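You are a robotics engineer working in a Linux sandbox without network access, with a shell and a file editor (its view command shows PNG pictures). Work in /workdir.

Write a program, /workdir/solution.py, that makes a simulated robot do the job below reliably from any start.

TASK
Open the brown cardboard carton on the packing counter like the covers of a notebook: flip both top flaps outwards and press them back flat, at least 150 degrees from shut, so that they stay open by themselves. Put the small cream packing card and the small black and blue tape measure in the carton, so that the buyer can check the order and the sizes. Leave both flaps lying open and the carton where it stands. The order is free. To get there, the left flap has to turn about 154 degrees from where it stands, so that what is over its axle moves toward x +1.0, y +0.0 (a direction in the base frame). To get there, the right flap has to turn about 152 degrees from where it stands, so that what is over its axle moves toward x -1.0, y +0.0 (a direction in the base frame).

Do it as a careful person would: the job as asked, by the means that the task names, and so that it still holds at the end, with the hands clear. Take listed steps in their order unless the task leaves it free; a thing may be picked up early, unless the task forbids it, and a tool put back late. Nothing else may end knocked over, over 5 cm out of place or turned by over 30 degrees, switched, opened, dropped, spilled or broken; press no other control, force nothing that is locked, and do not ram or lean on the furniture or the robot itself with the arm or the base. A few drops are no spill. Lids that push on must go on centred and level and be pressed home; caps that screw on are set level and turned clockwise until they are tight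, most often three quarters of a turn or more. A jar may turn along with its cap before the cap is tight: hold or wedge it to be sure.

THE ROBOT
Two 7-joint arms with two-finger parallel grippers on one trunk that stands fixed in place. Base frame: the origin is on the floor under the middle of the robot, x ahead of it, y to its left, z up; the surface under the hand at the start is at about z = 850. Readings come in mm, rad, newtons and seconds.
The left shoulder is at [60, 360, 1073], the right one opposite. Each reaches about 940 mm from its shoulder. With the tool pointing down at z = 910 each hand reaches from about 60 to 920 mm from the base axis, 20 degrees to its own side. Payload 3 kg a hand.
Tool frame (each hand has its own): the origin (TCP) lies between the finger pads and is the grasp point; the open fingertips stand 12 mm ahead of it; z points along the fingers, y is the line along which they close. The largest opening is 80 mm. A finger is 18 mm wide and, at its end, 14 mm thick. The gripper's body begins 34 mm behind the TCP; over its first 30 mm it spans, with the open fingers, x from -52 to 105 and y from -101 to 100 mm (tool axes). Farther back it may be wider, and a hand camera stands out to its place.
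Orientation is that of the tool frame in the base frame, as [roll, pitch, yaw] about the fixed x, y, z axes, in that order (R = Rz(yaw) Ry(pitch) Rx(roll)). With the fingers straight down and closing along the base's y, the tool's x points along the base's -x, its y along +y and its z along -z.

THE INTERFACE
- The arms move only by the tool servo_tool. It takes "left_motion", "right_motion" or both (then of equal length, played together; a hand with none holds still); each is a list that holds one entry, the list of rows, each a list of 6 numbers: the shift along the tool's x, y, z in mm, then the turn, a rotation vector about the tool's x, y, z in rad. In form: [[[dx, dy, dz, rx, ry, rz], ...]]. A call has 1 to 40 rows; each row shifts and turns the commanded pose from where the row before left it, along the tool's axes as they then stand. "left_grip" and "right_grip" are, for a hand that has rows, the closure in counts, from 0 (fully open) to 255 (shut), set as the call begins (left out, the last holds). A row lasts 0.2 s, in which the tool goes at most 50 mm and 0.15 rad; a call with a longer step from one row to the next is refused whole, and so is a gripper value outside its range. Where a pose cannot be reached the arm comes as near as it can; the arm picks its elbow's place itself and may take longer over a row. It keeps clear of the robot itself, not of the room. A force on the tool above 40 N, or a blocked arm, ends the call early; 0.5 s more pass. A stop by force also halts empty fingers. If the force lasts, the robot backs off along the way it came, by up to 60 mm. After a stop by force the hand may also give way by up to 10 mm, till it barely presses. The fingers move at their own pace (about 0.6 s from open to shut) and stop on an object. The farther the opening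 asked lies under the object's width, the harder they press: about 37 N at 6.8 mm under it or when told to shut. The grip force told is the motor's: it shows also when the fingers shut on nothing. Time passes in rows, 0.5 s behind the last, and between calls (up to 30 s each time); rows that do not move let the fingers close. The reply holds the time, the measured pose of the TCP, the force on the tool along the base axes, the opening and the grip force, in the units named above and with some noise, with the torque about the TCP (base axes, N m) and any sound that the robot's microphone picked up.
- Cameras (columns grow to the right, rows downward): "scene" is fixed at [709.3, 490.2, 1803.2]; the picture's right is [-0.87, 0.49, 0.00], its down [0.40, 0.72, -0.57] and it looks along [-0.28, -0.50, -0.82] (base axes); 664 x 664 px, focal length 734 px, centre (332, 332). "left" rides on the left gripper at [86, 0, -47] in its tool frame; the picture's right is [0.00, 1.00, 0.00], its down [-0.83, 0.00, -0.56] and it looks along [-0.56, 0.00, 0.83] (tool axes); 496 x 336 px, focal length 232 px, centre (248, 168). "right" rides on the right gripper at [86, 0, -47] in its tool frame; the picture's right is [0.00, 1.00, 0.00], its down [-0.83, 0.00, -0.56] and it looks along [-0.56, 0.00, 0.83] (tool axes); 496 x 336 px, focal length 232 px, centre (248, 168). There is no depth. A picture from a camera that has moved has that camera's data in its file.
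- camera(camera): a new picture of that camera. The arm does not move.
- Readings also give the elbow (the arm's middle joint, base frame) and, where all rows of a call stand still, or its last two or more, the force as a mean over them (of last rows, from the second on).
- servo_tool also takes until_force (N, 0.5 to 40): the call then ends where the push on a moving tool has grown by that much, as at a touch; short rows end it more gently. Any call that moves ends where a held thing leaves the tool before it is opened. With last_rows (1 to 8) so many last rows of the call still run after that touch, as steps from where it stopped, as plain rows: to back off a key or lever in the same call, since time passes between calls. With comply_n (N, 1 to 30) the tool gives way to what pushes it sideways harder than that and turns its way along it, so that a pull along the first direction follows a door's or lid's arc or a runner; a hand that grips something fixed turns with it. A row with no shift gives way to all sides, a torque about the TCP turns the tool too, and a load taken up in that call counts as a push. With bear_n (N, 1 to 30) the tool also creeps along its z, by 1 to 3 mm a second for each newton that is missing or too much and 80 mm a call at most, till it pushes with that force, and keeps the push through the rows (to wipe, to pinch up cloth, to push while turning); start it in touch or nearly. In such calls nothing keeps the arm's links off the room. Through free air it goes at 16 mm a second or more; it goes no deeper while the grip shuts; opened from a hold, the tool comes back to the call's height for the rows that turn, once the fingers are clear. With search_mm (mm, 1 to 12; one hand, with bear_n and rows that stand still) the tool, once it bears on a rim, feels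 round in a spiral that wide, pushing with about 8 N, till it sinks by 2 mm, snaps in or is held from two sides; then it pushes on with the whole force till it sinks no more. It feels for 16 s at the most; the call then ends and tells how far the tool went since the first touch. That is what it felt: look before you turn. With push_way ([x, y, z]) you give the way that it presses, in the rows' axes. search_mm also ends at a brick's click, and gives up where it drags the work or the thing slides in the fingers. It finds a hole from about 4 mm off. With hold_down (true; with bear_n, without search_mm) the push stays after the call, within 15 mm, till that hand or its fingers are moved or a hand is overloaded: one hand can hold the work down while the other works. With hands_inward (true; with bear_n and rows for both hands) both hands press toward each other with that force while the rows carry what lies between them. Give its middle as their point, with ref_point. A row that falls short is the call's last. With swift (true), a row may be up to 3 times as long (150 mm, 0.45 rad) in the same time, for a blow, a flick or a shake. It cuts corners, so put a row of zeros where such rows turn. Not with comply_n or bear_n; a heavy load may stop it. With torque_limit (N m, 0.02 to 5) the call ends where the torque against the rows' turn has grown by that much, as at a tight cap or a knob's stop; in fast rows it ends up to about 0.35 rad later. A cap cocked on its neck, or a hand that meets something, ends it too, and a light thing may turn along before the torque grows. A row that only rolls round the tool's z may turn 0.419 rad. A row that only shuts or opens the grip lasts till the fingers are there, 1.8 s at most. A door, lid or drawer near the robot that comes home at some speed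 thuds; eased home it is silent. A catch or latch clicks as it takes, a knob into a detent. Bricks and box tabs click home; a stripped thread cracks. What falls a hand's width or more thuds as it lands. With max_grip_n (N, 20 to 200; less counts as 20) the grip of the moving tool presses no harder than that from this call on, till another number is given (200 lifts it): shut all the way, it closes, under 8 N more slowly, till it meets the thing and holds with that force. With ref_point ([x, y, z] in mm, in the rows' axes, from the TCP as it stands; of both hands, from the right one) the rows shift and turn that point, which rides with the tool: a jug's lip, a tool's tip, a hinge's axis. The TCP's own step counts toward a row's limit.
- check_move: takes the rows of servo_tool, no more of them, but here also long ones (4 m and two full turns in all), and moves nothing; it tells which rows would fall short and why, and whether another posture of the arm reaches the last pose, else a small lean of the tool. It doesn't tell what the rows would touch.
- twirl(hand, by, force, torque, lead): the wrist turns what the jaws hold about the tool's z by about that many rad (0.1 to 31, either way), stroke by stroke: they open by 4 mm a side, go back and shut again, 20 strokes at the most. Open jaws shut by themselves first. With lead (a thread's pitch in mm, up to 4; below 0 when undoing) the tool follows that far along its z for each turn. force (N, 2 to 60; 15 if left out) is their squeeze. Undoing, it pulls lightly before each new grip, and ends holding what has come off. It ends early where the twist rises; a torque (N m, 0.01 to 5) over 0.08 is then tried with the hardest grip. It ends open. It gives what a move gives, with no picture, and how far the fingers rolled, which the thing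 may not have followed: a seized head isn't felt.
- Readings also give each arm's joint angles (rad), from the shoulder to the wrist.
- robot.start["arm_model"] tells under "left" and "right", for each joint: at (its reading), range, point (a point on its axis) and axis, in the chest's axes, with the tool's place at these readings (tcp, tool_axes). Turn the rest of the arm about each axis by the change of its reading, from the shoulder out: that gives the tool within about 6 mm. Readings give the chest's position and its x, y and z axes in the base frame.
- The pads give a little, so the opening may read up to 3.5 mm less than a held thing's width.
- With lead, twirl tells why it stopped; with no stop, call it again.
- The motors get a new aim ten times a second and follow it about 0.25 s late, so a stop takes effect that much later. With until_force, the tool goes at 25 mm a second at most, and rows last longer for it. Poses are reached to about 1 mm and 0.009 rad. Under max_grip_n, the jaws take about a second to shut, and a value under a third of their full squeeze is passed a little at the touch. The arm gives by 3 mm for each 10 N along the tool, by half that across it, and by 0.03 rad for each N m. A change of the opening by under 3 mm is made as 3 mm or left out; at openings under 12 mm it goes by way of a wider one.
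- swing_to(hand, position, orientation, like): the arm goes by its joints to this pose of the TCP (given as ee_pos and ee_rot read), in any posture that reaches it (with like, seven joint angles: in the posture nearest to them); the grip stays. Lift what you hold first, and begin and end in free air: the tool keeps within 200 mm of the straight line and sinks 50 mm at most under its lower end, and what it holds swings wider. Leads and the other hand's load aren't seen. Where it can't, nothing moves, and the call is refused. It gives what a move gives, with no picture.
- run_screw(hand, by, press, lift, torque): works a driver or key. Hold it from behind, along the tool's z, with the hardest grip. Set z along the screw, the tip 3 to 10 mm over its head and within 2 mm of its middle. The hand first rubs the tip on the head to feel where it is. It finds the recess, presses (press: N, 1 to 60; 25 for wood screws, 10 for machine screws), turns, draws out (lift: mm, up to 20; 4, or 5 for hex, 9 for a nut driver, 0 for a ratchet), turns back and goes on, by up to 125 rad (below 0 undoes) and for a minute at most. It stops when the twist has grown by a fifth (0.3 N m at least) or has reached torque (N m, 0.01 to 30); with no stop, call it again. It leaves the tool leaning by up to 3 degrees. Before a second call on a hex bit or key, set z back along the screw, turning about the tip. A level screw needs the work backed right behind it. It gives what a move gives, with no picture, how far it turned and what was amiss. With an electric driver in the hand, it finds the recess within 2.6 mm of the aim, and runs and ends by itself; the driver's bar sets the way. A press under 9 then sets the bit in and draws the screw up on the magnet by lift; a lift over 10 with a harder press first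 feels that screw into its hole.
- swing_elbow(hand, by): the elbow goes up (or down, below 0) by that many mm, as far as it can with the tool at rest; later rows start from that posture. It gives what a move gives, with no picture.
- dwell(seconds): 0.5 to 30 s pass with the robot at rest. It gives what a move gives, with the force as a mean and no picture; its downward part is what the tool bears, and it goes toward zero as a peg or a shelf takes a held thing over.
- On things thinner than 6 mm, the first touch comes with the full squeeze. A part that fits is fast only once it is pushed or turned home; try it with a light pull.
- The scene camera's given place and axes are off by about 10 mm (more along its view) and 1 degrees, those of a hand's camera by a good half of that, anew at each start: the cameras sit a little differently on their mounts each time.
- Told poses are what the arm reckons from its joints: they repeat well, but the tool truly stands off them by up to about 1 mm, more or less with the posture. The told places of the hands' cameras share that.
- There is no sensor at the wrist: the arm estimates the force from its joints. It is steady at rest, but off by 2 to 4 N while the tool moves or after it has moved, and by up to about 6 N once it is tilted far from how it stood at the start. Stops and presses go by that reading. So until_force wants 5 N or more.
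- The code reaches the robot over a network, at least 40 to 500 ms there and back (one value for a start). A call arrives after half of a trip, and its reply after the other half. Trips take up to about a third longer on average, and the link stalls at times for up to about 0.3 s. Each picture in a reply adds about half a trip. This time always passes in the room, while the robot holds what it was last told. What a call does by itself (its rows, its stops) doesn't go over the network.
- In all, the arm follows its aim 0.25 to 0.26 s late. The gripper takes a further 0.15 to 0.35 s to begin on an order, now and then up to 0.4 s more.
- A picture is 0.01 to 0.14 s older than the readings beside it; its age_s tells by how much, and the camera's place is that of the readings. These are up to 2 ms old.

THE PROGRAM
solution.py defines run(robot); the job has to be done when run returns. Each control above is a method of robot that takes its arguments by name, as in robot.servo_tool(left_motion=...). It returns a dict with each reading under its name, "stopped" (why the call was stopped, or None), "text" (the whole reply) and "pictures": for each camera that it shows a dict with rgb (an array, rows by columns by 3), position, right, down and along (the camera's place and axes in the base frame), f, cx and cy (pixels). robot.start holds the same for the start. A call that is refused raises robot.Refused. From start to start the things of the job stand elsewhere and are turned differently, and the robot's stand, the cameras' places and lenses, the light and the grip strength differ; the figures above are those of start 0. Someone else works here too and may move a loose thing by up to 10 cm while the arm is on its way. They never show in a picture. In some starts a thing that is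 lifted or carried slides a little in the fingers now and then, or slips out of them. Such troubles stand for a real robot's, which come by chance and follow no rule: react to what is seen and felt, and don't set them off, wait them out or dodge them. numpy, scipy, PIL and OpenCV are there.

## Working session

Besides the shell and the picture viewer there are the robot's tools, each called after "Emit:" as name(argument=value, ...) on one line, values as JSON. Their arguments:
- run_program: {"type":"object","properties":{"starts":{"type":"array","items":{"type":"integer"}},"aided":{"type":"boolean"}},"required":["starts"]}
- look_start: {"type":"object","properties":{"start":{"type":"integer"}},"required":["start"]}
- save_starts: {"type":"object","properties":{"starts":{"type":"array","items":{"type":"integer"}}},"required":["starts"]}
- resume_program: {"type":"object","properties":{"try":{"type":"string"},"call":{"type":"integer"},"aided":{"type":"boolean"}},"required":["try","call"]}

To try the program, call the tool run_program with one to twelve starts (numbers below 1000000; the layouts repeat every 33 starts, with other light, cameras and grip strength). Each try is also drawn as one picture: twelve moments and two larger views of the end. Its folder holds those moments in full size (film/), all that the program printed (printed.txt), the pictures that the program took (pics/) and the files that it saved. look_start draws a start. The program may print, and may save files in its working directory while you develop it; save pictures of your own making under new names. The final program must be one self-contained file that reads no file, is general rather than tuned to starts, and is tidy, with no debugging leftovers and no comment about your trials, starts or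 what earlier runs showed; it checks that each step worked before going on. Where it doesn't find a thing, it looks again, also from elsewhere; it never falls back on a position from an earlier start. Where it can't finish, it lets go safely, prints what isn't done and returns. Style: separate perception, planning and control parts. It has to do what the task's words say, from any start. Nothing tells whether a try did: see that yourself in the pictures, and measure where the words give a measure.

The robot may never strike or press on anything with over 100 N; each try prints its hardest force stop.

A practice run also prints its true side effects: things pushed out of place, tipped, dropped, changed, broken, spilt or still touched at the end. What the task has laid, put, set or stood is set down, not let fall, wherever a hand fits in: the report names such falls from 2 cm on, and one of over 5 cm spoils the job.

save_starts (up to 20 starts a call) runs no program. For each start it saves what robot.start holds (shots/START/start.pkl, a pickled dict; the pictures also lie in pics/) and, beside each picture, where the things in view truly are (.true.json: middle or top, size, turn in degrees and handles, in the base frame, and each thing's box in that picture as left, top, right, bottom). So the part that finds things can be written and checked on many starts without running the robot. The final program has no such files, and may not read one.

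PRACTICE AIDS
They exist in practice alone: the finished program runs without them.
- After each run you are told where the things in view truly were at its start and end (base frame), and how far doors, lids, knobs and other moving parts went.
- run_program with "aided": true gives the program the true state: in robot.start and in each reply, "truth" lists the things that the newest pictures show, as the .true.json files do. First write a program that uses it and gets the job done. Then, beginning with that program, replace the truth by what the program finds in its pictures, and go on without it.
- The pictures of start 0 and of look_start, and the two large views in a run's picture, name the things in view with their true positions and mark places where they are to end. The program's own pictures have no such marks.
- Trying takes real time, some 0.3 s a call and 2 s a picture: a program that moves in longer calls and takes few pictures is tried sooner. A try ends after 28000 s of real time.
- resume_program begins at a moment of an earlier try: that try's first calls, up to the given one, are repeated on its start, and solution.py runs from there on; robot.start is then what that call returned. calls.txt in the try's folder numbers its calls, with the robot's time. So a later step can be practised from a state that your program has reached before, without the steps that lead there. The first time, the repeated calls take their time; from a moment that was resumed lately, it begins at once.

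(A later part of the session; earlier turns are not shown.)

```bash
cd /workdir && cat dev/src/20_plan.py
```

```text
# ======================================================================================
# Planning
# ======================================================================================

WRIST_REACH = (205.0, 715.0)    # how near to its shoulder, and how far from it, an arm takes its wrist
WRIST_BEHIND, WRIST_ASIDE = 210.0, 88.0     # of the TCP and of the tool's axis
HOPELESS = 3000.0               # the price of a step for which there is no plan
HOOK_LEAN, FLAT_LEAN = deg(20), deg(45)     # of the fingers, as they hook a flap and as they press it flat
SWING_LEANS = deg([45, 34, 25])             # as they swing it; the lesser ones spare the arm's reach
BOTTLE_SHIFT = 44.0             # at the most, so that it still stands in its place
SLOT_GAP = 5.0                  # under the tape measure in an end of the carton, from where it is felt down
ON_THE_SHIRTS = 200.0           # the cost of putting it where it sticks out, and has to be taken up again
OVERHANG = 31.0                 # of the card, over the counter's edge
SCOOP_SKEWS = deg([30, 40, 46, 50, -30, -40, -46])
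SCOOP_TILT = deg(35)
SCOOP_DEPTH, HELD_DEPTH = 12.0, 8.0     # of the TCP beyond the card's edge: aimed at, and once it is gripped
SCOOP_OFFSET = 26.0             # of the TCP from the card's middle, toward the wrist
STAND_PLACE, STAND_GAP = 155.0, 2.0     # of the card as it is let go: along the carton, and over its floor
STAND_TILT = deg(85)
WIPE_BEYOND = 8.0               # how far within a flap's hinge a card that lies on it is drawn


class Plan(NamedTuple):
    """Legs of poses for one hand. The first leg is the one pose where it waits, clear of everything."""
    hand: str
    legs: list
    opening: float
    cost: float
    room: float
    goal: object = None

    @property
    def start(self):
        return self.legs[0][0]

    @property
    def path(self):
        return [pose for leg in self.legs for pose in leg]


def leaning(way, lean):
    """Tool axes with the camera toward `way` and the fingers pointing down and, by `lean`, that way too."""
    return frame(way * np.sin(lean) - UP * np.cos(lean), way)


def tool_pose(point, axes, tool_point):
    """The pose that puts this point of the tool at that point of the room."""
    return Pose(point - axes @ np.array(tool_point, float), axes)


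def camera_pose(position, target, yaw):
    """The pose from which the hand's camera looks at a spot of the counter, the picture's top toward `yaw`."""
    position = np.array(position, float)
    along = unit(at_height(target, TOP) - position)
    return tool_pose(position, frame(along, np.cross(-heading(yaw), along)) @ CAMERA_AXES.T, CAMERA_PLACE)


def watch_poses(x, y):
    """Where the hands wait, out of each other's way, and see a carton that stands at x, y."""
    return {hand: camera_pose((min(x - 130, 480), y + side * 370, 1340), (x + 30, y + side * 60), deg(180 - side * 55))
            for hand, side in zip(HANDS, (1, -1))}


def watch_pose_on(hand, carton, point):
    """The pose that turns a waiting hand's camera to a point over the carton."""
    eye = watch_poses(carton.x, carton.y)[hand].placed(CAMERA_PLACE)
    target = eye + (point - eye) * (eye[2] - TOP) / (eye[2] - point[2])
    return camera_pose(eye, target, deg(125 if hand == "left" else 235))


def first_poses():
    return {"left": camera_pose((400, 170, 1340), (600, 140), np.pi),
            "right": camera_pose((400, -360, 1330), (560, -290), np.pi)}


def survey_poses(x, y, number):
    """Pairs of poses that show the whole counter round a carton at x, y; each number gives other ones."""
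    shift = number * np.array([-20.0, 45.0 * (-1) ** number, -10.0])
    table = (((530, 110, 120, 150, 155), (530, -430, 40, -370, 210)),
             ((540, 380, 120, 260, 205), (540, -150, 110, -170, 165)),
             ((380, 330, 60, 260, 175), (380, -170, 60, -120, 195)))
    return [{hand: camera_pose(np.array([place_x, y + place_y, 1325]) + shift, (x + aim_x, y + aim_y), deg(yaw))
             for hand, (place_x, place_y, aim_x, aim_y, yaw) in zip(HANDS, row)} for row in table] + [watch_poses(x, y)]


def spot_pose(spot, middle_y, number):
    """A pose for the hand on its side that shows a spot amid the picture; each number gives another one."""
    place = np.array([np.clip(spot[0], 400, 520), spot[1], 1290]) + 80 * heading(number * deg(120))
    return {"left" if spot[1] > middle_y else "right": camera_pose(place, spot, np.pi)}


def hand_boxes(opening):
    """The hand as boxes in its tool frame, each as its low and its high corner: the body, and the fingers."""
    body = [((-20, -100, -100), (20, 100, -34)), ((-32, -60, -110), (32, 60, -65)),
            ((-54, -17, -89), (-20, 17, -53)), ((20, -10, -90), (76, 10, -62)), ((76, -15, -85), (113, 15, -45)),
            ((-78, 12, -168), (-12, 78, -102)), ((-45, -45, -160), (45, 45, -100)), ((-55, -55, -310), (55, 55, -160))]
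    finger = np.array([((-9, 0, -6), (9, 15, TIP)), ((-9, 3, -14), (9, 21, -6)), ((-11, 8, -34), (11, 26, -14))])
    finger = finger + [0, opening / 2, 0]
    return np.array(body, float), np.concatenate([finger, np.sort(finger * [1, -1, 1], axis=1)])


@cache
def hand_corners(opening):
    return np.array([list(itertools.product(*box.T)) for box in np.concatenate(hand_boxes(opening))])


def obstacles(scene, carton=True, tape=True, bottle=True):
    parts = [scene.clutter]
    if bottle and scene.bottle:
        parts.append(scene.bottle.points())
    if carton:
        parts.append(scene.carton.points())
    if tape and scene.known("tape"):
        parts.append(scene.tape.hull())
    return np.concatenate(parts)


def clearance(scene, points, path, opening, load=None):
    """The least distance along a path, up to 40 mm, of the hand and its load from the points and the furniture."""
    body, fingers = hand_boxes(opening)
    boxes = np.concatenate([body, fingers] + ([[(load.min(0), load.max(0))]] if load is not None else []))
    corners = np.concatenate([list(itertools.product(*box.T)) for box in body])
    least = 40.0
    for pose in path[:1] + in_steps(path, 25.0, 0.2):
        local = pose.local(points)
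        local = local[np.all((local > boxes[:, 0].min(0) - least) & (local < boxes[:, 1].max(0) + least), axis=1)]
        gaps = np.maximum(boxes[:, :1] - local, local - boxes[:, 1:])
        distances = np.linalg.norm(np.maximum(gaps, 0), axis=2) + np.minimum(gaps.max(2), 0)
        x, _, z = (pose.position + corners @ pose.axes.T).T
        counter = np.maximum(scene.edge - x, z - TOP)
        handles = np.maximum(scene.edge - HANDLE_DEPTH - x, z - HANDLE_TOP)
        least = min(distances.min(initial=least), counter.min(), handles.min(), scene.wall - x.max())
        if least < 0:
            break
    return least


def arch(start, goal, least_height, long_way):
    """The way from one pose to another that crosses at this height at least, turning the short or the long way."""
    begin, end = (at_height(pose.position, max(pose.position[2], least_height)) for pose in (start, goal))
    twist = start.turn_to(goal)
    roll = -np.sign(twist[2]) * 2 * np.pi * long_way * UP
    return [Pose(begin + part * (end - begin), start.axes @ turn(part * twist) @ turn(part * roll))
            for part in np.linspace(0, 1, 5)] + [goal]


def routes(scene, start, goal, opening, load=None):
    """The lowest ways to a pose that clear whatever lies between."""
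    if start.distance(goal) < 40:
        yield [goal]
        return
    points = obstacles(scene)
    needed = min(25.0, *(clearance(scene, points, [pose], opening, load) - 2 for pose in (start, goal)))
    for long_way in (False, True):
        for rise in (0, 40, 90, 150, 220, 300):
            route = arch(start, goal, min(start.position[2], goal.position[2]) + rise, long_way)
            if clearance(scene, points, [start] + route, opening, load) >= needed:
                yield route
                break


def wrist_distance(pose, shoulder):
    x, y, z = pose.local(shoulder)
    return np.hypot(z + WRIST_BEHIND, np.hypot(x, y) - WRIST_ASIDE)


def twist_from_rest(pose, shoulder):
    """About how far the last joint stands from the middle of its range, for a tool that points down."""
    return abs(yaw_between(turn(np.pi / 4 * UP) @ (pose.position - shoulder), -pose.axes[:, 0]))


def price(scene, plan):
    """A plan's own cost, raised for an arm near the end of its reach and for little room."""
    if plan.room <= 0:
        return np.inf
    reach = [wrist_distance(pose, scene.shoulders[plan.hand]) for pose in plan.path]
    beyond = max(WRIST_REACH[0] - min(reach), max(reach) - WRIST_REACH[1])
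    strain = 1.5 * max(0, beyond + 40) + 20 * max(0, beyond)
    return plan.cost + strain + 3 * max(0, 20 - plan.room) + 30 * max(0, 6 - plan.room)


def best_price(scene, plans):
    return min([HOPELESS] + [price(scene, plan) for plan in plans])


def ranked(scene, plans, hands_at, failed):
    """The plans that leave room for the hand, the most promising first; one that has failed is less so."""
    def rank(plan):
        failures = sum(plan.hand == other.hand and plan.start.distance(other.start) < 12 for other in failed)
        return price(scene, plan) + 0.05 * hands_at[plan.hand].distance(plan.start) + 40 * failures

    return sorted((plan for plan in plans if plan.room > 0), key=rank)


def bottle_goal(scene):
    """A place close by where the bottle is out of the flaps' way, or as nearly so as can be; None if it may stay."""
    bottle, points = scene.bottle, obstacles(scene, carton=False, bottle=False)

    def cost(place):
        gap = scene.carton.sweep_gap(place.middle) - BOTTLE_RADIUS
        room = np.linalg.norm((points - place.middle)[:, :2], axis=1).min(initial=scene.wall - place.x) - BOTTLE_RADIUS
        shift = np.linalg.norm(place.middle - bottle.middle)
        return shift + 3 * max(0, 10 - gap) + 6 * max(0, -gap) + 3 * max(0, 8 - room)

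    if not bottle or scene.carton.sweep_gap(bottle.middle) > BOTTLE_RADIUS:
        return None
    return min((Bottle(*(bottle.middle + shift * heading(yaw))[:2])
                for shift in np.linspace(12, BOTTLE_SHIFT, 12) for yaw in deg(np.arange(0, 360, 10))), key=cost)


def bottle_hinders(scene):
    """Whether the bottle has yet to go to its goal, for a flap that is still to be opened."""
    if not scene.bottle_goal:
        return False
    across, _ = scene.carton.local(scene.bottle.middle)
    astray = np.linalg.norm(scene.bottle.middle - scene.bottle_goal.middle)
    return astray > SAME_PLACE and scene.carton.angle(across) < FLAP_OPEN


def bottle_moves(scene):
    """Take the bottle by its cap from the front, lift it just clear of the counter, and stand it at its goal."""
    bottle, goal, points = scene.bottle, scene.bottle_goal, obstacles(scene, bottle=False)
    for hand, swing, lean in itertools.product(HANDS, deg([0, 25, -25]), deg([60, 45, 75])):
        way = heading(yaw_between(AHEAD, bottle.middle - scene.shoulders[hand]) + swing)
        grasp = Pose(bottle.middle, leaning(way, lean))
        down, back = grasp.shifted(goal.middle - bottle.middle), -70 * grasp.axes[:, 2]
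        over = [grasp.shifted(7 * UP), down.shifted(7 * UP)]
        legs = [[grasp.shifted(back)], [grasp], over, [down], [down.shifted(back)]]
        room = clearance(scene, points, [pose for leg in legs for pose in leg], WIDE)
        yield Plan(hand, legs, WIDE, 40 * abs(swing) + 40 * abs(lean - deg(55)), room, goal)


def flap_legs(carton, side, offset, swing_lean):
    """Wait above a flap's free edge, dip beside it, hook under it, swing it over, press it flat, and leave.

    The poses are those of the shut fingertips' leading edge, out from the hinge and up. Once the flap
    is hooked, that edge keeps to the flap's own circle till the flap is steep enough to slide on it.
    """
    way, angle = side * carton.across, max(carton.angle(side), deg(1))

    def pose(out, up, lean):
        point = carton.point(side * HALF_WIDTH, offset, HINGE + up) + out * way
        return tool_pose(point, leaning(way, lean), (FINGER_HALF_WIDTH, 0, TIP))

    def polar(radius, bearing):
        return np.array([-radius * np.cos(bearing), radius * np.sin(bearing)])

    if angle < deg(30):
        out, underside = polar(FLAP_WIDTH, angle) - [0, BOARD / 2]
        heel = 2 * FINGER_HALF_WIDTH * np.sin(HOOK_LEAN)
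        beside_flap = carton.angle(-side) < deg(30)
        up = max(underside - 8, BOARD / 2 + heel) if beside_flap else SHIRTS - HINGE + heel
        dip, hook = (out - 9, up), (out + (underside - up) * np.tan(HOOK_LEAN) + 3, up)
    else:
        dip, hook = polar(FLAP_WIDTH + 8, angle - deg(20)), polar(80, angle - deg(20))
    radius, first = np.hypot(*hook), np.arctan2(hook[1], -hook[0])
    turned = np.array([part for part in (3, 6, 10, 15, 20, 26, *range(35, 170, 12)) if first + deg(part) < deg(153)])
    radii = radius - np.maximum(np.interp(turned, (0, 10, 25, 45, 90), (0, 0.5, 4, 12, radius - 80)), 0)
    leans = np.minimum(np.interp(turned, (0, 30), (HOOK_LEAN, FLAT_LEAN)),
                       np.interp(turned, (70, 110), (swing_lean, FLAT_LEAN)))
    swing = [pose(*polar(r, first + deg(part)), lean) for r, part, lean in zip(radii, turned, leans)]
    wait = pose(dip[0], dip[1] + 125, swing_lean - deg(15))
    down, flat = pose(*dip, HOOK_LEAN), pose(75, 29, FLAT_LEAN)
    return [[wait], [down.shifted(35 * UP)], [down], [pose(*hook, HOOK_LEAN)], swing, [flat], [flat.shifted(90 * UP)]]


def flap_plans(scene, side):
    points = obstacles(scene, carton=False)
    for offset, lean in itertools.product((0, -35, 35, -70, 70, -105, 105, -135, 135), SWING_LEANS):
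        legs = flap_legs(scene.carton, side, offset, lean)
        room = clearance(scene, points, [pose for leg in legs for pose in leg], SHUT)
        for hand in HANDS:
            cost = 0.3 * abs(offset) + max(0, abs(offset) - 105) + 130 * (FLAT_LEAN - lean)
            yield Plan(hand, legs, SHUT, cost + 30 * twist_from_rest(legs[0][0], scene.shoulders[hand]), room)


def tape_grasps(scene):
    """Wait above the tape measure, and come down with the fingers on both sides of it, or at both of its ends."""
    tape, points = scene.tape, obstacles(scene, tape=False)
    if tape.upright:
        grips = [(0, TAPE_THICKNESS, height, 2 * (height - 46)) for height in (46, 52, 58, 63)]
        grips += [(1, TAPE_LENGTH, height, 4 * (height - 42)) for height in (42, 46, 50)]
    else:
        grips = [(0, TAPE_HEIGHT, 17, 0), (1, TAPE_LENGTH, 17, 40)]
    for (quarter, width, height, cost), half, lean in itertools.product(grips, (0, 1), deg([0, 12, 20, -20, 35, 50])):
        axes = leaning(heading(tape.yaw + quarter * np.pi / 2 + half * np.pi), lean)
        grasp, opening = Pose(at_height(tape.middle, tape.level + height), axes), min(WIDE, width + 22)
        legs = [[grasp.shifted(-75 * axes[:, 2])], [grasp]]
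        room = clearance(scene, points, [legs[0][0], grasp], opening)
        for hand in HANDS:
            twist = twist_from_rest(grasp, scene.shoulders[hand])
            yield Plan(hand, legs, opening, cost + 60 * abs(lean) + 15 * twist, room)


def end_costs(scene):
    """The ends of the open carton that the tape measure may take, and what each adds to the card's cost."""
    if min(scene.carton.angle(-1), scene.carton.angle(1)) < FLAP_OPEN:
        return {}
    if scene.packed("card"):
        return dict.fromkeys(scene.free_ends("card"), 0.0)
    places = list(card_places(scene, "right", scooped_card(SCOOP_SKEWS[1]), 1))
    return {end: best_price(scene, (plan for plan in places if end * scene.carton.local(plan.goal.middle)[1] < 0))
            - best_price(scene, places) for end in (-1, 1)}


def tape_slots(scene, pick, tape, ends):
    """Stand the tape measure on the carton's floor, between the shirts and an end wall.

    The fingers fit in there only if they hold it by its ends. It passes the rim at a distance, and the shirts too.
    """
    carton, grasp = scene.carton, pick.legs[1][0]
    if not tape.upright or pick.opening < WIDE:
        return
    points = np.concatenate([obstacles(scene, tape=False), carton.shirts()])
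    for (end, extra), half in itertools.product(ends.items(), (0, 1)):
        x, y, _ = carton.point(0, end * END_PLACE, 0)
        goal = replace(tape, x=x, y=y, yaw=carton.yaw + half * np.pi, level=FLOOR)
        down, inward = grasp.carried(tape, goal).shifted(SLOT_GAP * UP), -end * carton.along
        above, rim, shirts = (down.shifted((z - FLOOR - SLOT_GAP) * UP + shift * inward)
                              for z, shift in ((RIM + 35, 5), (RIM - 3, 5), (SHIRTS - 3, 0)))
        legs = [[above], [rim, shirts, down.shifted(15 * UP)], [down], [above]]
        cost = extra + 0.1 * grasp.distance(down) + 15 * twist_from_rest(down, scene.shoulders[pick.hand])
        yield Plan(pick.hand, legs, WIDE, cost, clearance(scene, points, [above, down], WIDE), goal)


def tape_rests(scene, pick, tape):
    """Put the tape measure on the shirts in a corner of the carton, where it does not hinder what is left to do."""
    carton, points, grasp = scene.carton, obstacles(scene, tape=False), pick.legs[1][0]
    for side, end in itertools.product((-1, 1), (-1, 1)):
        if carton.angle(side) < deg(120):
            continue
        plans = []
        for quarter in range(4):
            depth = (TAPE_THICKNESS if tape.upright else TAPE_HEIGHT, TAPE_LENGTH)[quarter % 2]
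            x, y, _ = carton.point(side * 56, end * (SHIRTS_HALF_LENGTH - 18 - depth / 2), 0)
            goal = replace(tape, x=x, y=y, yaw=carton.yaw + quarter * np.pi / 2, level=SHIRTS)
            down = grasp.carried(tape, goal)
            legs = [[down.shifted(45 * UP)], [down.shifted(20 * UP)], [down], [down.shifted(-70 * down.axes[:, 2])]]
            cost = 0.2 * grasp.distance(down) + 15 * twist_from_rest(down, scene.shoulders[pick.hand])
            room = clearance(scene, points, [legs[0][0], down], pick.opening)
            plans.append(Plan(pick.hand, legs, pick.opening, cost, room, goal))
        after = replace(scene, tape=plans[1].goal, unseen=set())
        extra = ON_THE_SHIRTS + 200 * (scene.packed("card") and scene.card.gaps(after.tape.hull()).min() < 10)
        if carton.angle(-side) < FLAP_OPEN:
            extra += best_price(after, flap_plans(after, -side))
        yield from (plan._replace(cost=plan.cost + extra) for plan in plans)


def tape_picks(scene, to_stow=False):
    """The grasps, each dearer by what it then costs its hand to put the tape measure in, or to stow it in an end."""
    grasps, ends = [grasp for grasp in tape_grasps(scene) if grasp.room > 0], end_costs(scene)
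    for hand in HANDS:
        own = sorted((grasp for grasp in grasps if grasp.hand == hand), key=partial(price, scene))
        rest = best_price(scene, tape_rests(scene, own[0], scene.tape)) if own and not to_stow else np.inf
        for grasp in own:
            extra = min(rest, best_price(scene, tape_slots(scene, grasp, scene.tape, ends)))
            if extra < HOPELESS or not to_stow:
                yield grasp._replace(cost=grasp.cost + extra)


def flaps_before_tape(scene, sides):
    """Which of these flaps to open before the tape measure is taken, and in what order.

    An open flap may cover it on the counter; in the carton it may be in the way of opening the other.
    """
    def total(order):
        state, cost = scene, 0.0
        for side in order:
            cost += best_price(state, flap_plans(state, side))
            state = replace(state, carton=state.carton.with_angle(side, FLAP_FLAT))
            gap = np.linalg.norm((patch(state.carton.flap(side)) - scene.tape.middle)[:, :2], axis=1).min()
            cost += max(0, 180 - gap)
        return cost + best_price(state, tape_picks(state))

    orders = [order for count in range(len(sides) // 2, 3) for order in itertools.permutations(sides, count)]
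    return min(orders, key=total)


def card_track(scene, goal):
    """The places through which to slide the card to its goal, and the room that it has on that way."""
    card, points = scene.card, np.concatenate([obstacles(scene), scene.marks])
    points = points[(points[:, 2] < TOP + 40) & (card.gaps(points) > 4) & (card.gaps(points) < 400)]

    def room(track):
        return min(replace(b, x=x, y=y).gaps(points).min(initial=30.0) for a, b in zip([card] + track, track)
                   for x, y in np.linspace((a.x, a.y), (b.x, b.y), 12)[1:])

    halfway = (card.x + goal.x) / 2
    tracks = [[goal], [replace(goal, x=card.x), goal], [replace(goal, x=halfway, y=card.y), goal]]
    return max(((track, room(track)) for track in tracks), key=lambda way: min(way[1], 12))


def card_strokes(scene, goal, hand):
    """Press on the card with both fingertips, and draw it toward its goal.

    It goes over the edge only if it lies square, under fingers that are wide apart on its far part.
    The other holds are for getting it out of a tight place.
    """
    card, points = scene.card, obstacles(scene)
    goal = replace(goal, yaw=card.yaw + np.clip(goal.yaw - card.yaw, -deg(45), deg(45)))
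    near_edge = replace(goal, x=max(goal.x, scene.edge + 55))
    kinds = [(WIDE, goal if abs(card.yaw) < deg(12) else near_edge, [(24, 0, 0, 0), (10, 0, 0, 28)])]
    if np.linalg.norm(card.middle - near_edge.middle) > 30 and card.x > scene.edge + 45:
        kinds.append((26.0, near_edge, [(0, aside, twist, 140 + 30 * abs(twist))
                                        for aside in (0, 30, -30) for twist in deg(np.arange(-135, 136, 45))]))
    for opening, end, holds in kinds:
        track, _ = card_track(scene, end)
        for (back, aside, twist, cost), lean in itertools.product(holds, deg([30, 15, 0, -15])):
            spot = card.middle + back * heading(card.yaw) + aside * heading(card.yaw + np.pi / 2) + 4 * UP
            lowest = (-np.sign(lean) * FINGER_HALF_WIDTH, 0, TIP)
            touch = tool_pose(spot, leaning(-heading(card.yaw + twist), lean), lowest)
            slide = [touch.carried(card, place) for place in track]
            legs = [[touch.shifted(100 * UP)], [touch], slide, [slide[-1].shifted(100 * UP)]]
            room = clearance(scene, points, [legs[0][0], touch] + slide, opening)
            yield Plan(hand, legs, opening, cost + 60 * abs(lean - deg(30)), room, end)


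def card_grip(yaw, tilt, skew, facing):
    """Tool axes for a card that slopes down by `tilt` toward `yaw`.

    Within its plane, the fingers point `skew` to the left of that; the camera is on their left (`facing` 1) or right.
    """
    level = frame(heading(yaw + skew), heading(yaw + skew + facing * np.pi / 2))
    return turn(tilt * heading(yaw + np.pi / 2)) @ level


def card_scoops(scene, card, hands=HANDS):
    """Bring the lower finger under the card's overhang, lift it a little, and (once gripped) take it over the counter.

    The hand comes from the side where there is no room for it between the counter and the shoulder.
    """
    points, inward, along = obstacles(scene), heading(card.yaw), heading(card.yaw + np.pi / 2)
    slope = turn(SCOOP_TILT * along) @ inward
    for skew, (rise, far) in itertools.product(SCOOP_SKEWS, ((90, 100), (150, 70))):
        aside = -np.sign(skew) * along
        rim = card.middle - CARD_WIDTH / 2 * inward + SCOOP_OFFSET * aside
        touch = Pose(rim + WIDE / 2 * np.cross(slope, along) + SCOOP_DEPTH * slope,
                     card_grip(card.yaw, SCOOP_TILT, skew, np.sign(skew)))
        under, back = touch.shifted(-7 * UP), 15 * aside - 34 * inward
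        legs = [[under.shifted(back + 70 * UP + 15 * aside)], [under.shifted(back), under], [touch.shifted(14 * UP)],
                [touch.shifted(z * UP + x * inward) for z, x in ((30, 6), (rise - 20, 30), (rise, far))]]
        room = min(clearance(scene, points, legs[0] + legs[1] + legs[2], WIDE),
                   clearance(scene, points, legs[2] + legs[3], SHUT, scooped_card(skew)))
        for hand in hands:
            yield Plan(hand, legs, WIDE, 200 * (hand == "left") + 20 * (skew < 0) + 0.3 * rise, room, (card, skew))


def card_stations(scene):
    """Places along the counter's edge to which the card can be slid, and from which it can be scooped up."""
    for shift in np.arange(-216, 217, 18):
        goal = Card(scene.edge + CARD_WIDTH / 2 - OVERHANG, scene.card.y + shift, 0.0, TOP)
        _, room = card_track(scene, goal)
        for plan in card_scoops(scene, goal) if room > -15 else ():
            yield plan._replace(cost=plan.cost + 0.2 * abs(shift) + 3 * max(0, 15 - room) + 30 * max(0, 3 - room))


def scooped_card(skew):
    """Where the card's corners are in the tool frame, once it is scooped up."""
    middle = (CARD_WIDTH / 2 - HELD_DEPTH) * AHEAD + np.sign(skew) * SCOOP_OFFSET * LEFT
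    return rectangle(middle, CARD_WIDTH / 2 * AHEAD, CARD_LENGTH / 2 * LEFT) @ card_grip(0.0, 0.0, skew, np.sign(skew))


def card_shows(scene, hand, skew):
    """Hold the card over the carton, its face toward the other hand's camera."""
    spot = scene.carton.point(-30, 0, 1060)
    for shift, swing in itertools.product((0, 50), deg([0, 20, -20])):
        position = spot - shift * unit(at_height(spot - scene.shoulders[hand], 0))
        yaw = yaw_between(AHEAD, position - scene.shoulders[hand]) + np.sign(skew) * swing
        pose = Pose(position, card_grip(yaw, SCOOP_TILT, skew, np.sign(skew)))
        room = clearance(scene, obstacles(scene), [pose], SHUT, scooped_card(skew))
        yield Plan(hand, [[pose]], SHUT, 0.2 * shift + 40 * abs(swing), room)


def card_places(scene, hand, held, facing):
    """Stand the held card on the carton's floor, between the shirts and an end wall, and leave it leaning on that wall.

    On the soft shirts, an edge of it would dig in or spring away.
    """
    carton = scene.carton
    points = np.concatenate([obstacles(scene), carton.shirts()])
    for end, inward, across in itertools.product(scene.free_ends("tape"), (True, False), (0, -30, 30)):
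        yaw = carton.yaw + end * (-1 if inward else 1) * np.pi / 2
        spot = carton.point(across, end * STAND_PLACE, 0)
        for skew in deg(np.arange(-60, 61, 4)):
            axes = card_grip(yaw, STAND_TILT, skew, facing)
            corners = held @ axes.T
            middle = corners.mean(0)
            height = middle[2] - corners[:, 2].min()
            place = spot - (middle @ carton.across) * carton.across
            down = Pose(at_height(place, FLOOR + STAND_GAP - corners[:, 2].min()), axes)
            if down.position[2] < SHIRTS or height > CARD_LENGTH / 2 + 4:
                continue
            legs = [[down.shifted(110 * UP)], [down], [down.shifted(100 * UP)]]
            room = clearance(scene, points, [legs[0][0], down], SHUT)
            cost = 2 * height + 15 * max(0, height - 49) + 60 * (not inward) + 0.3 * abs(across)
            cost += 20 * twist_from_rest(down, scene.shoulders[hand])
            yield Plan(hand, legs, AJAR, cost, room, Card(*spot[:2], carton.yaw + np.pi / 2, FLOOR))


def card_wipes(scene):
    """Press on the outermost part of a card that lies on a flap, and draw it over the hinge onto the shirts."""
    carton, card = scene.carton, scene.card
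    side, face = np.sign(carton.local(card.middle)[0]), patch(card.hull(), 2.0)
    outs = side * carton.local(face)[:, 0] - HALF_WIDTH
    spot, inward = face[outs > outs.max() - 14].mean(0), -side * carton.across
    hinge = spot + max(0, side * carton.local(spot)[0] - HALF_WIDTH) * inward
    shift = (outs.max() + WIPE_BEYOND) * inward
    goal = replace(card, x=card.x + shift[0], y=card.y + shift[1])
    spots = (carton.draped(spot) + 4 * UP, at_height(hinge, HINGE + 5), at_height(spot + shift, HINGE + 2))
    points = obstacles(scene, carton=False)
    for way, lean in itertools.product((inward, -inward), deg([15, 30, 45])):
        track = [tool_pose(point, leaning(way, lean), (-FINGER_HALF_WIDTH, 0, TIP)) for point in spots]
        legs = [[track[0].shifted(100 * UP)], track[:1], track[1:], [track[-1].shifted(100 * UP)]]
        room = clearance(scene, points, [legs[0][0]] + track, SHUT)
        cost = 60 * abs(lean - deg(15 if way is inward else 35))
        for hand in HANDS:
            yield Plan(hand, legs, SHUT, cost + 30 * twist_from_rest(track[0], scene.shoulders[hand]), room, goal)
```

```bash
cd /workdir && cat dev/src/40_job.py
```

```text
# ======================================================================================
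# The job
# ======================================================================================

TRIES = 4           # of a step, before the other steps get their turn; it gets as many again after them
STOW = "stow the tape measure in an end of the carton"
SEARCHES = 12       # rounds of pictures, in all, for things that have got out of sight


class Job:
    def __init__(self, robot):
        self.arms, self.scene, self.tries = Arms(robot), None, Counter()
        self.doubted = []           # places where a look from close by has missed a thing
        self.chosen, self.failed = [], []   # plans: the newest of this step, and those that ended in a setback
        self.tape_set_down = False

    def do(self):
        self.survey()
        while steps := [step for step in self.steps_left() if self.tries[step[0]] < 2 * TRIES]:
            name, action = min(steps, key=lambda step: self.tries[step[0]] // TRIES)
            self.tries[name] += 1
            self.chosen = []
            try:
                action()
            except Setback as setback:
                print(f"{name}: {setback}")
                self.failed += self.chosen
            self.stand_back()
            self.take_stock()
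            if "carton" in self.scene.unseen:
                raise Setback("the carton is not in sight")

    def steps_left(self):
        """What is still to do, in the order to do it: names and actions."""
        scene, carton = self.scene, self.scene.carton
        tape_out = not (scene.stowed("tape") or scene.packed("tape") and self.tape_set_down)
        sides = [side for side in (1, -1) if carton.angle(side) < FLAP_OPEN]
        first = [side for side in sides if carton.angle(side) > deg(30)]
        if sides and not first:
            first = list(flaps_before_tape(scene, sides)) if tape_out and scene.known("tape") else sides[:1]
        steps = [(f"open the {'far' if side > 0 else 'near'} flap", partial(self.open_flap, side))
                 for side in first + [side for side in sides if side not in first]]
        if tape_out:
            steps.insert(len(first), ("put the tape measure in", self.put_tape))
        elif scene.tape.level == SHIRTS and scene.tape.upright and not sides and self.tries[STOW] < 3:
            steps.append((STOW, partial(self.put_tape, to_stow=True)))
        if bottle_hinders(scene):
            steps.insert(0, ("stand the bottle aside", self.shift_bottle))
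        if not scene.packed("card"):
            on_flap = scene.known("card") and scene.card.level == SHIRTS
            steps.append(("wipe the card in", self.wipe_card) if on_flap else ("put the card in", self.put_card))
        return steps

    # ---- Looking

    def views_from(self, stations):
        views = []
        for goals in stations:
            self.arms.move_both(goals)
            views += [self.arms.look(hand) for hand in goals]
        return views

    def survey(self):
        views = [self.arms.view(hand, self.arms.state) for hand in HANDS] + self.views_from([first_poses()])
        for number in range(3):
            patches = brown_patches(views)
            middle = np.mean([self.arms.pose(hand).position for hand in HANDS], axis=0) + 150 * AHEAD
            views = views[:4] + self.views_from(survey_poses(*(patches[0] if patches else middle)[:2], number))
            self.arms.lenses = calibrate(views)
            counter, carton = find_counter(views), find_carton(views)
            if counter and carton:
                scene = self.scene = Scene(*counter, carton, self.arms.shoulders, {"tape", "card", "bottle"})
                self.recognise(views, sorted(scene.unseen))
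                self.search()
                scene.unseen.discard("bottle")
                scene.clutter = columns_under(foreign(find_clutter(views, *counter), scene))
                scene.marks = foreign(find_marks([view.without(carton.hulls()) for view in views], *counter), scene)
                scene.bottle_goal = bottle_goal(scene)
                return
        raise Setback("the carton and the counter were not found")

    def recognise(self, views, names):
        scene = self.scene
        for name in names:
            if not scene.stowed(name) and (thing := FINDERS[name](views, scene, getattr(scene, name))):
                setattr(scene, name, thing)
                scene.unseen.discard(name)

    def search(self):
        """Look from other places, as long as a thing is unseen."""
        scene = self.scene
        for _ in range(3):
            if scene.unseen and self.tries["search"] < SEARCHES:
                self.tries["search"] += 1
                names, number = [name for name in FINDERS if name in scene.unseen], self.tries["search"] % 3
                guesses = [thing.middle for name in names if (thing := getattr(scene, name))]
                stations = [spot_pose(guess, scene.carton.y, number) for guess in guesses]
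                self.recognise(self.views_from(stations + survey_poses(scene.carton.x, scene.carton.y, number)), names)

    def take_stock(self):
        self.scene.unseen.add("carton")
        self.recognise([self.arms.look(hand) for hand in HANDS], FINDERS)
        self.search()

    def see(self, hand, name, tolerance=np.inf):
        """What this hand's camera shows of a thing, which has to be within a tolerance of its known place.

        From close by it may be hidden. So where it is missed, but then seen again from afar, that holds.
        """
        known = getattr(self.scene, name)
        seen = FINDERS[name]([self.arms.look(hand)], self.scene, known)
        if seen and np.linalg.norm(seen.middle - known.middle) < tolerance:
            return seen
        if any(np.linalg.norm(place - known.middle) < SAME_PLACE for place in self.doubted):
            return known
        self.doubted.append(known.middle)
        self.scene.unseen.add(name)
        raise Setback(f"the {name} is not where it was")

    # ---- Getting about

    def choose(self, plans, load=None):
        """The best of these plans that the arm can follow, and the way to its start."""
        arms = self.arms
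        for plan in ranked(self.scene, plans, {hand: arms.pose(hand) for hand in HANDS}, self.failed)[:30]:
            opening = plan.opening if load is None else arms.opening(plan.hand)
            for route in routes(self.scene, arms.pose(plan.hand), plan.start, opening, load):
                if arms.can_follow(plan.hand, route + plan.path[1:]):
                    self.chosen = [plan]
                    return plan, route
        raise Setback("there is no room for the hand, or no arm reaches")

    def approach(self, name, plans):
        """Go to the start of the best plan and look from there, till what is seen leaves the plan as it is."""
        if name in self.scene.unseen:
            raise Setback(f"the {name} is not in sight")
        plan, route = self.choose(plans())
        for _ in range(4):
            hand = plan.hand
            self.arms.move(hand, route, opening=plan.opening)
            setattr(self.scene, name, self.see(hand, name))
            plan, route = self.choose(plan for plan in plans() if plan.hand == hand)
            if self.arms.pose(hand).distance(plan.start) < 25:
                break
        self.arms.move(hand, route, SLOW, plan.opening)
        return plan

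    def carry(self, plans, load):
        """Take a load to above the best of these places that the arm does get to; gives that plan."""
        plans = list(plans)
        for _ in range(3):
            place, route = self.choose(plans, load)
            try:
                self.arms.move(place.hand, route, 30.0)
                return place
            except Lost:
                raise
            except Setback as setback:
                print(f"carry: {setback}")
                plans = [plan for plan in plans if plan.start.distance(place.start) > 60]
        raise Setback("no place in the carton was reached")

    def stand_back(self):
        """Take both hands up and aside, to where they watch the carton."""
        arms = self.arms
        for hand, goal in watch_poses(self.scene.carton.x, self.scene.carton.y).items():
            for _ in range(3):
                if arms.pose(hand).distance(goal) < 40:
                    break
                try:
                    if arms.pose(hand).position[2] < 1000:
                        self.back_out(hand)
                    ways = routes(self.scene, arms.pose(hand), goal, arms.opening(hand))
                    route = next((way for way in ways if arms.can_follow(hand, way)), None)
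                    if route:
                        arms.move(hand, route)
                    else:
                        arms.move(hand, [arms.pose(hand).shifted(max(0, 1200 - arms.pose(hand).position[2]) * UP)])
                        arms.swing(hand, goal)
                except Setback as setback:
                    print(f"stand back: {setback}")
            if arms.opening(hand) > 5:
                arms.grip(hand, SHUT)

    def back_out(self, hand):
        pose = self.arms.pose(hand)
        clear = pose.shifted(-20 * pose.axes[:, 2])
        self.arms.move(hand, [clear, clear.shifted(60 * UP)], SLOW)

    @contextmanager
    def gripping(self, pick):
        """Shut the fingers; if what follows goes wrong, set their load down where it was taken from."""
        arms, hand, origin = self.arms, pick.hand, self.arms.pose(pick.hand)
        try:
            arms.grip(hand, SHUT)
            yield
        except Lost:
            raise
        except Setback:
            if arms.pose(hand).distance(origin) > 6:
                above = origin.shifted(60 * UP)
                arms.move(hand, next(routes(self.scene, arms.pose(hand), above, WIDE), [above]))
                arms.move(hand, [origin.shifted(20 * UP)], SLOW)
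                arms.set_down(hand, origin)
            arms.grip(hand, pick.opening)
            raise

    # ---- The steps

    def shift_bottle(self):
        plan = self.approach("bottle", partial(bottle_moves, self.scene))
        arms, hand = self.arms, plan.hand
        _, grasp, over, (down,), away = plan.legs
        arms.move(hand, grasp, SLOW, until_force=GUARD)
        self.see(hand, "bottle", SAME_PLACE)
        self.scene.guess("bottle", plan.goal)
        try:
            arms.grip(hand, SHUT)
            if arms.opening(hand) < CAP_RADIUS:
                raise Lost("the bottle is not in the fingers")
            arms.move(hand, over, 3.0)
            arms.set_down(hand, down)
        finally:
            arms.grip(hand, WIDE)
        arms.move(hand, away, SLOW)
        self.recognise([arms.look(hand)], ["bottle"])

    def open_flap(self, side):
        plan = self.approach("carton", partial(flap_plans, self.scene, side))
        _, near, dip, hook, swing, flat, away = plan.legs
        arms, hand = self.arms, plan.hand
        arms.move(hand, near)
        arms.move(hand, dip, GENTLE, until_force=GUARD)
        arms.move(hand, hook, GENTLE)
        arms.move(hand, swing, 18.0)
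        arms.move(hand, flat, GENTLE)
        self.scene.guess("carton", self.scene.carton.with_angle(side, FLAP_FLAT))
        arms.move(hand, away)

    def put_tape(self, to_stow=False):
        scene, arms = self.scene, self.arms
        if max(scene.carton.angle(-1), scene.carton.angle(1)) < deg(120):
            raise Setback("the carton is shut")
        pick = self.approach("tape", partial(tape_picks, scene, to_stow))
        hand, grasp = pick.hand, pick.legs[1][0]
        arms.move(hand, [grasp], SLOW, until_force=GUARD)
        seen = self.see(hand, "tape", SAME_PLACE)
        tape = replace(scene.tape, x=seen.x, y=seen.y)      # the fingers will turn it square to them
        scene.guess("tape", tape)
        places = [*tape_slots(scene, pick, tape, end_costs(scene)), *tape_rests(scene, pick, tape)]
        with self.gripping(pick):
            self.check_tape(hand)
            arms.move(hand, [grasp.shifted(12 * UP), pick.start], SLOW)
            place = self.carry(places, grasp.local(tape.hull()))
            _, lower, (down,), away = place.legs
            scene.guess("tape", place.goal)
            arms.move(hand, lower, GENTLE, until_force=GUARD)
            self.check_tape(hand)
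            arms.set_down(hand, down)
            self.check_tape(hand)
        arms.grip(hand, pick.opening)
        self.tape_set_down = True
        arms.move(hand, away, SLOW)
        self.recognise([arms.look(hand)], ["tape"])

    def check_tape(self, hand):
        if self.arms.opening(hand) < TAPE_THICKNESS - 10:
            raise Lost("the tape measure is not in the fingers")

    def put_card(self):
        scene, arms = self.scene, self.arms
        if min(scene.carton.angle(-1), scene.carton.angle(1)) < deg(120):
            raise Setback("the carton is not open")
        pick = self.slide_card()
        hand, (card, skew) = pick.hand, pick.goal
        _, under, lift, away = pick.legs
        scene.guess("card", card)
        arms.move(hand, under, 8.0, until_force=GUARD)
        arms.move(hand, lift, GENTLE)
        with self.gripping(pick):
            arms.move(hand, away[:1], SLOW)
            if find_card([arms.look(hand)], scene, card):
                raise Lost("the card still lies on the counter")
            arms.move(hand, away[1:], 25.0)
            for _ in range(3):
                held = self.inspect_card(hand, skew)
                place = self.carry(card_places(scene, hand, held, np.sign(skew)), held)
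                if not arms.feel(hand, place.legs[1], SLOW, until_force=GUARD):
                    break
                arms.move(hand, place.legs[0], SLOW)
        scene.guess("card", place.goal)
        arms.grip(hand, AJAR)
        arms.move(hand, place.legs[2], SLOW)
        self.recognise([arms.look(hand)], ["card"])

    def inspect_card(self, hand, skew):
        """Show the card, which may have slid in the fingers, to the other hand; gives its corners in the tool frame."""
        arms, other, scooped = self.arms, OTHER[hand], scooped_card(skew)
        self.carry(card_shows(self.scene, hand, skew), scooped)
        view, = self.views_from([{other: watch_pose_on(other, self.scene.carton, arms.pose(hand).position)}])
        held = find_held_card(view, arms.pose(hand))
        return scooped if held is None else held

    def wipe_card(self):
        wipe = self.approach("card", partial(card_wipes, self.scene))
        arms, hand = self.arms, wipe.hand
        _, (touch,), slide, away = wipe.legs
        arms.move(hand, [touch.shifted(15 * UP)], 25.0)
        arms.move(hand, [touch], GENTLE)
        self.scene.guess("card", wipe.goal)
        arms.drag(hand, touch, slide, 6.0)
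        arms.move(hand, away, 25.0)

    def slide_card(self):
        """Slide the card till it overhangs the counter's edge; gives the plan to scoop it up, begun."""
        scene, arms = self.scene, self.arms
        if not scene.known("card"):
            raise Setback("the card is not in sight")
        station, _ = self.choose(card_stations(scene))
        hand, goal = station.hand, station.goal[0]
        for _ in range(8):
            card = scene.card
            if -3 < card.x - goal.x < 4 and abs(card.y - goal.y) < 10 and abs(card.yaw) < deg(5):
                pick, route = self.choose(card_scoops(scene, card, [hand]))
                arms.move(hand, route, opening=WIDE)
                self.see(hand, "card", SAME_PLACE)
                return pick
            stroke = self.approach("card", partial(card_strokes, scene, goal, hand))
            _, (touch,), slide, away = stroke.legs
            arms.move(hand, [touch.shifted(15 * UP)], 25.0)
            arms.move(hand, [touch], GENTLE)
            self.see(hand, "card", SAME_PLACE)
            scene.guess("card", stroke.goal)
            arms.drag(hand, touch, slide, 7.0)
            arms.move(hand, [slide[-1].shifted(6 * UP)] + away, 25.0)
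            self.recognise([arms.look(hand)], ["card"])
            if not scene.known("card"):
                break
        raise Setback("the card did not come to the edge")


def run(robot):
    job = Job(robot)
    try:
        job.do()
    except Setback as setback:
        print(f"Stopped: {setback}")
    left = [name for name, _ in job.steps_left()] if job.scene else ["all of the job"]
    print("Not done: " + ", ".join(left) if left else "Done.")
```

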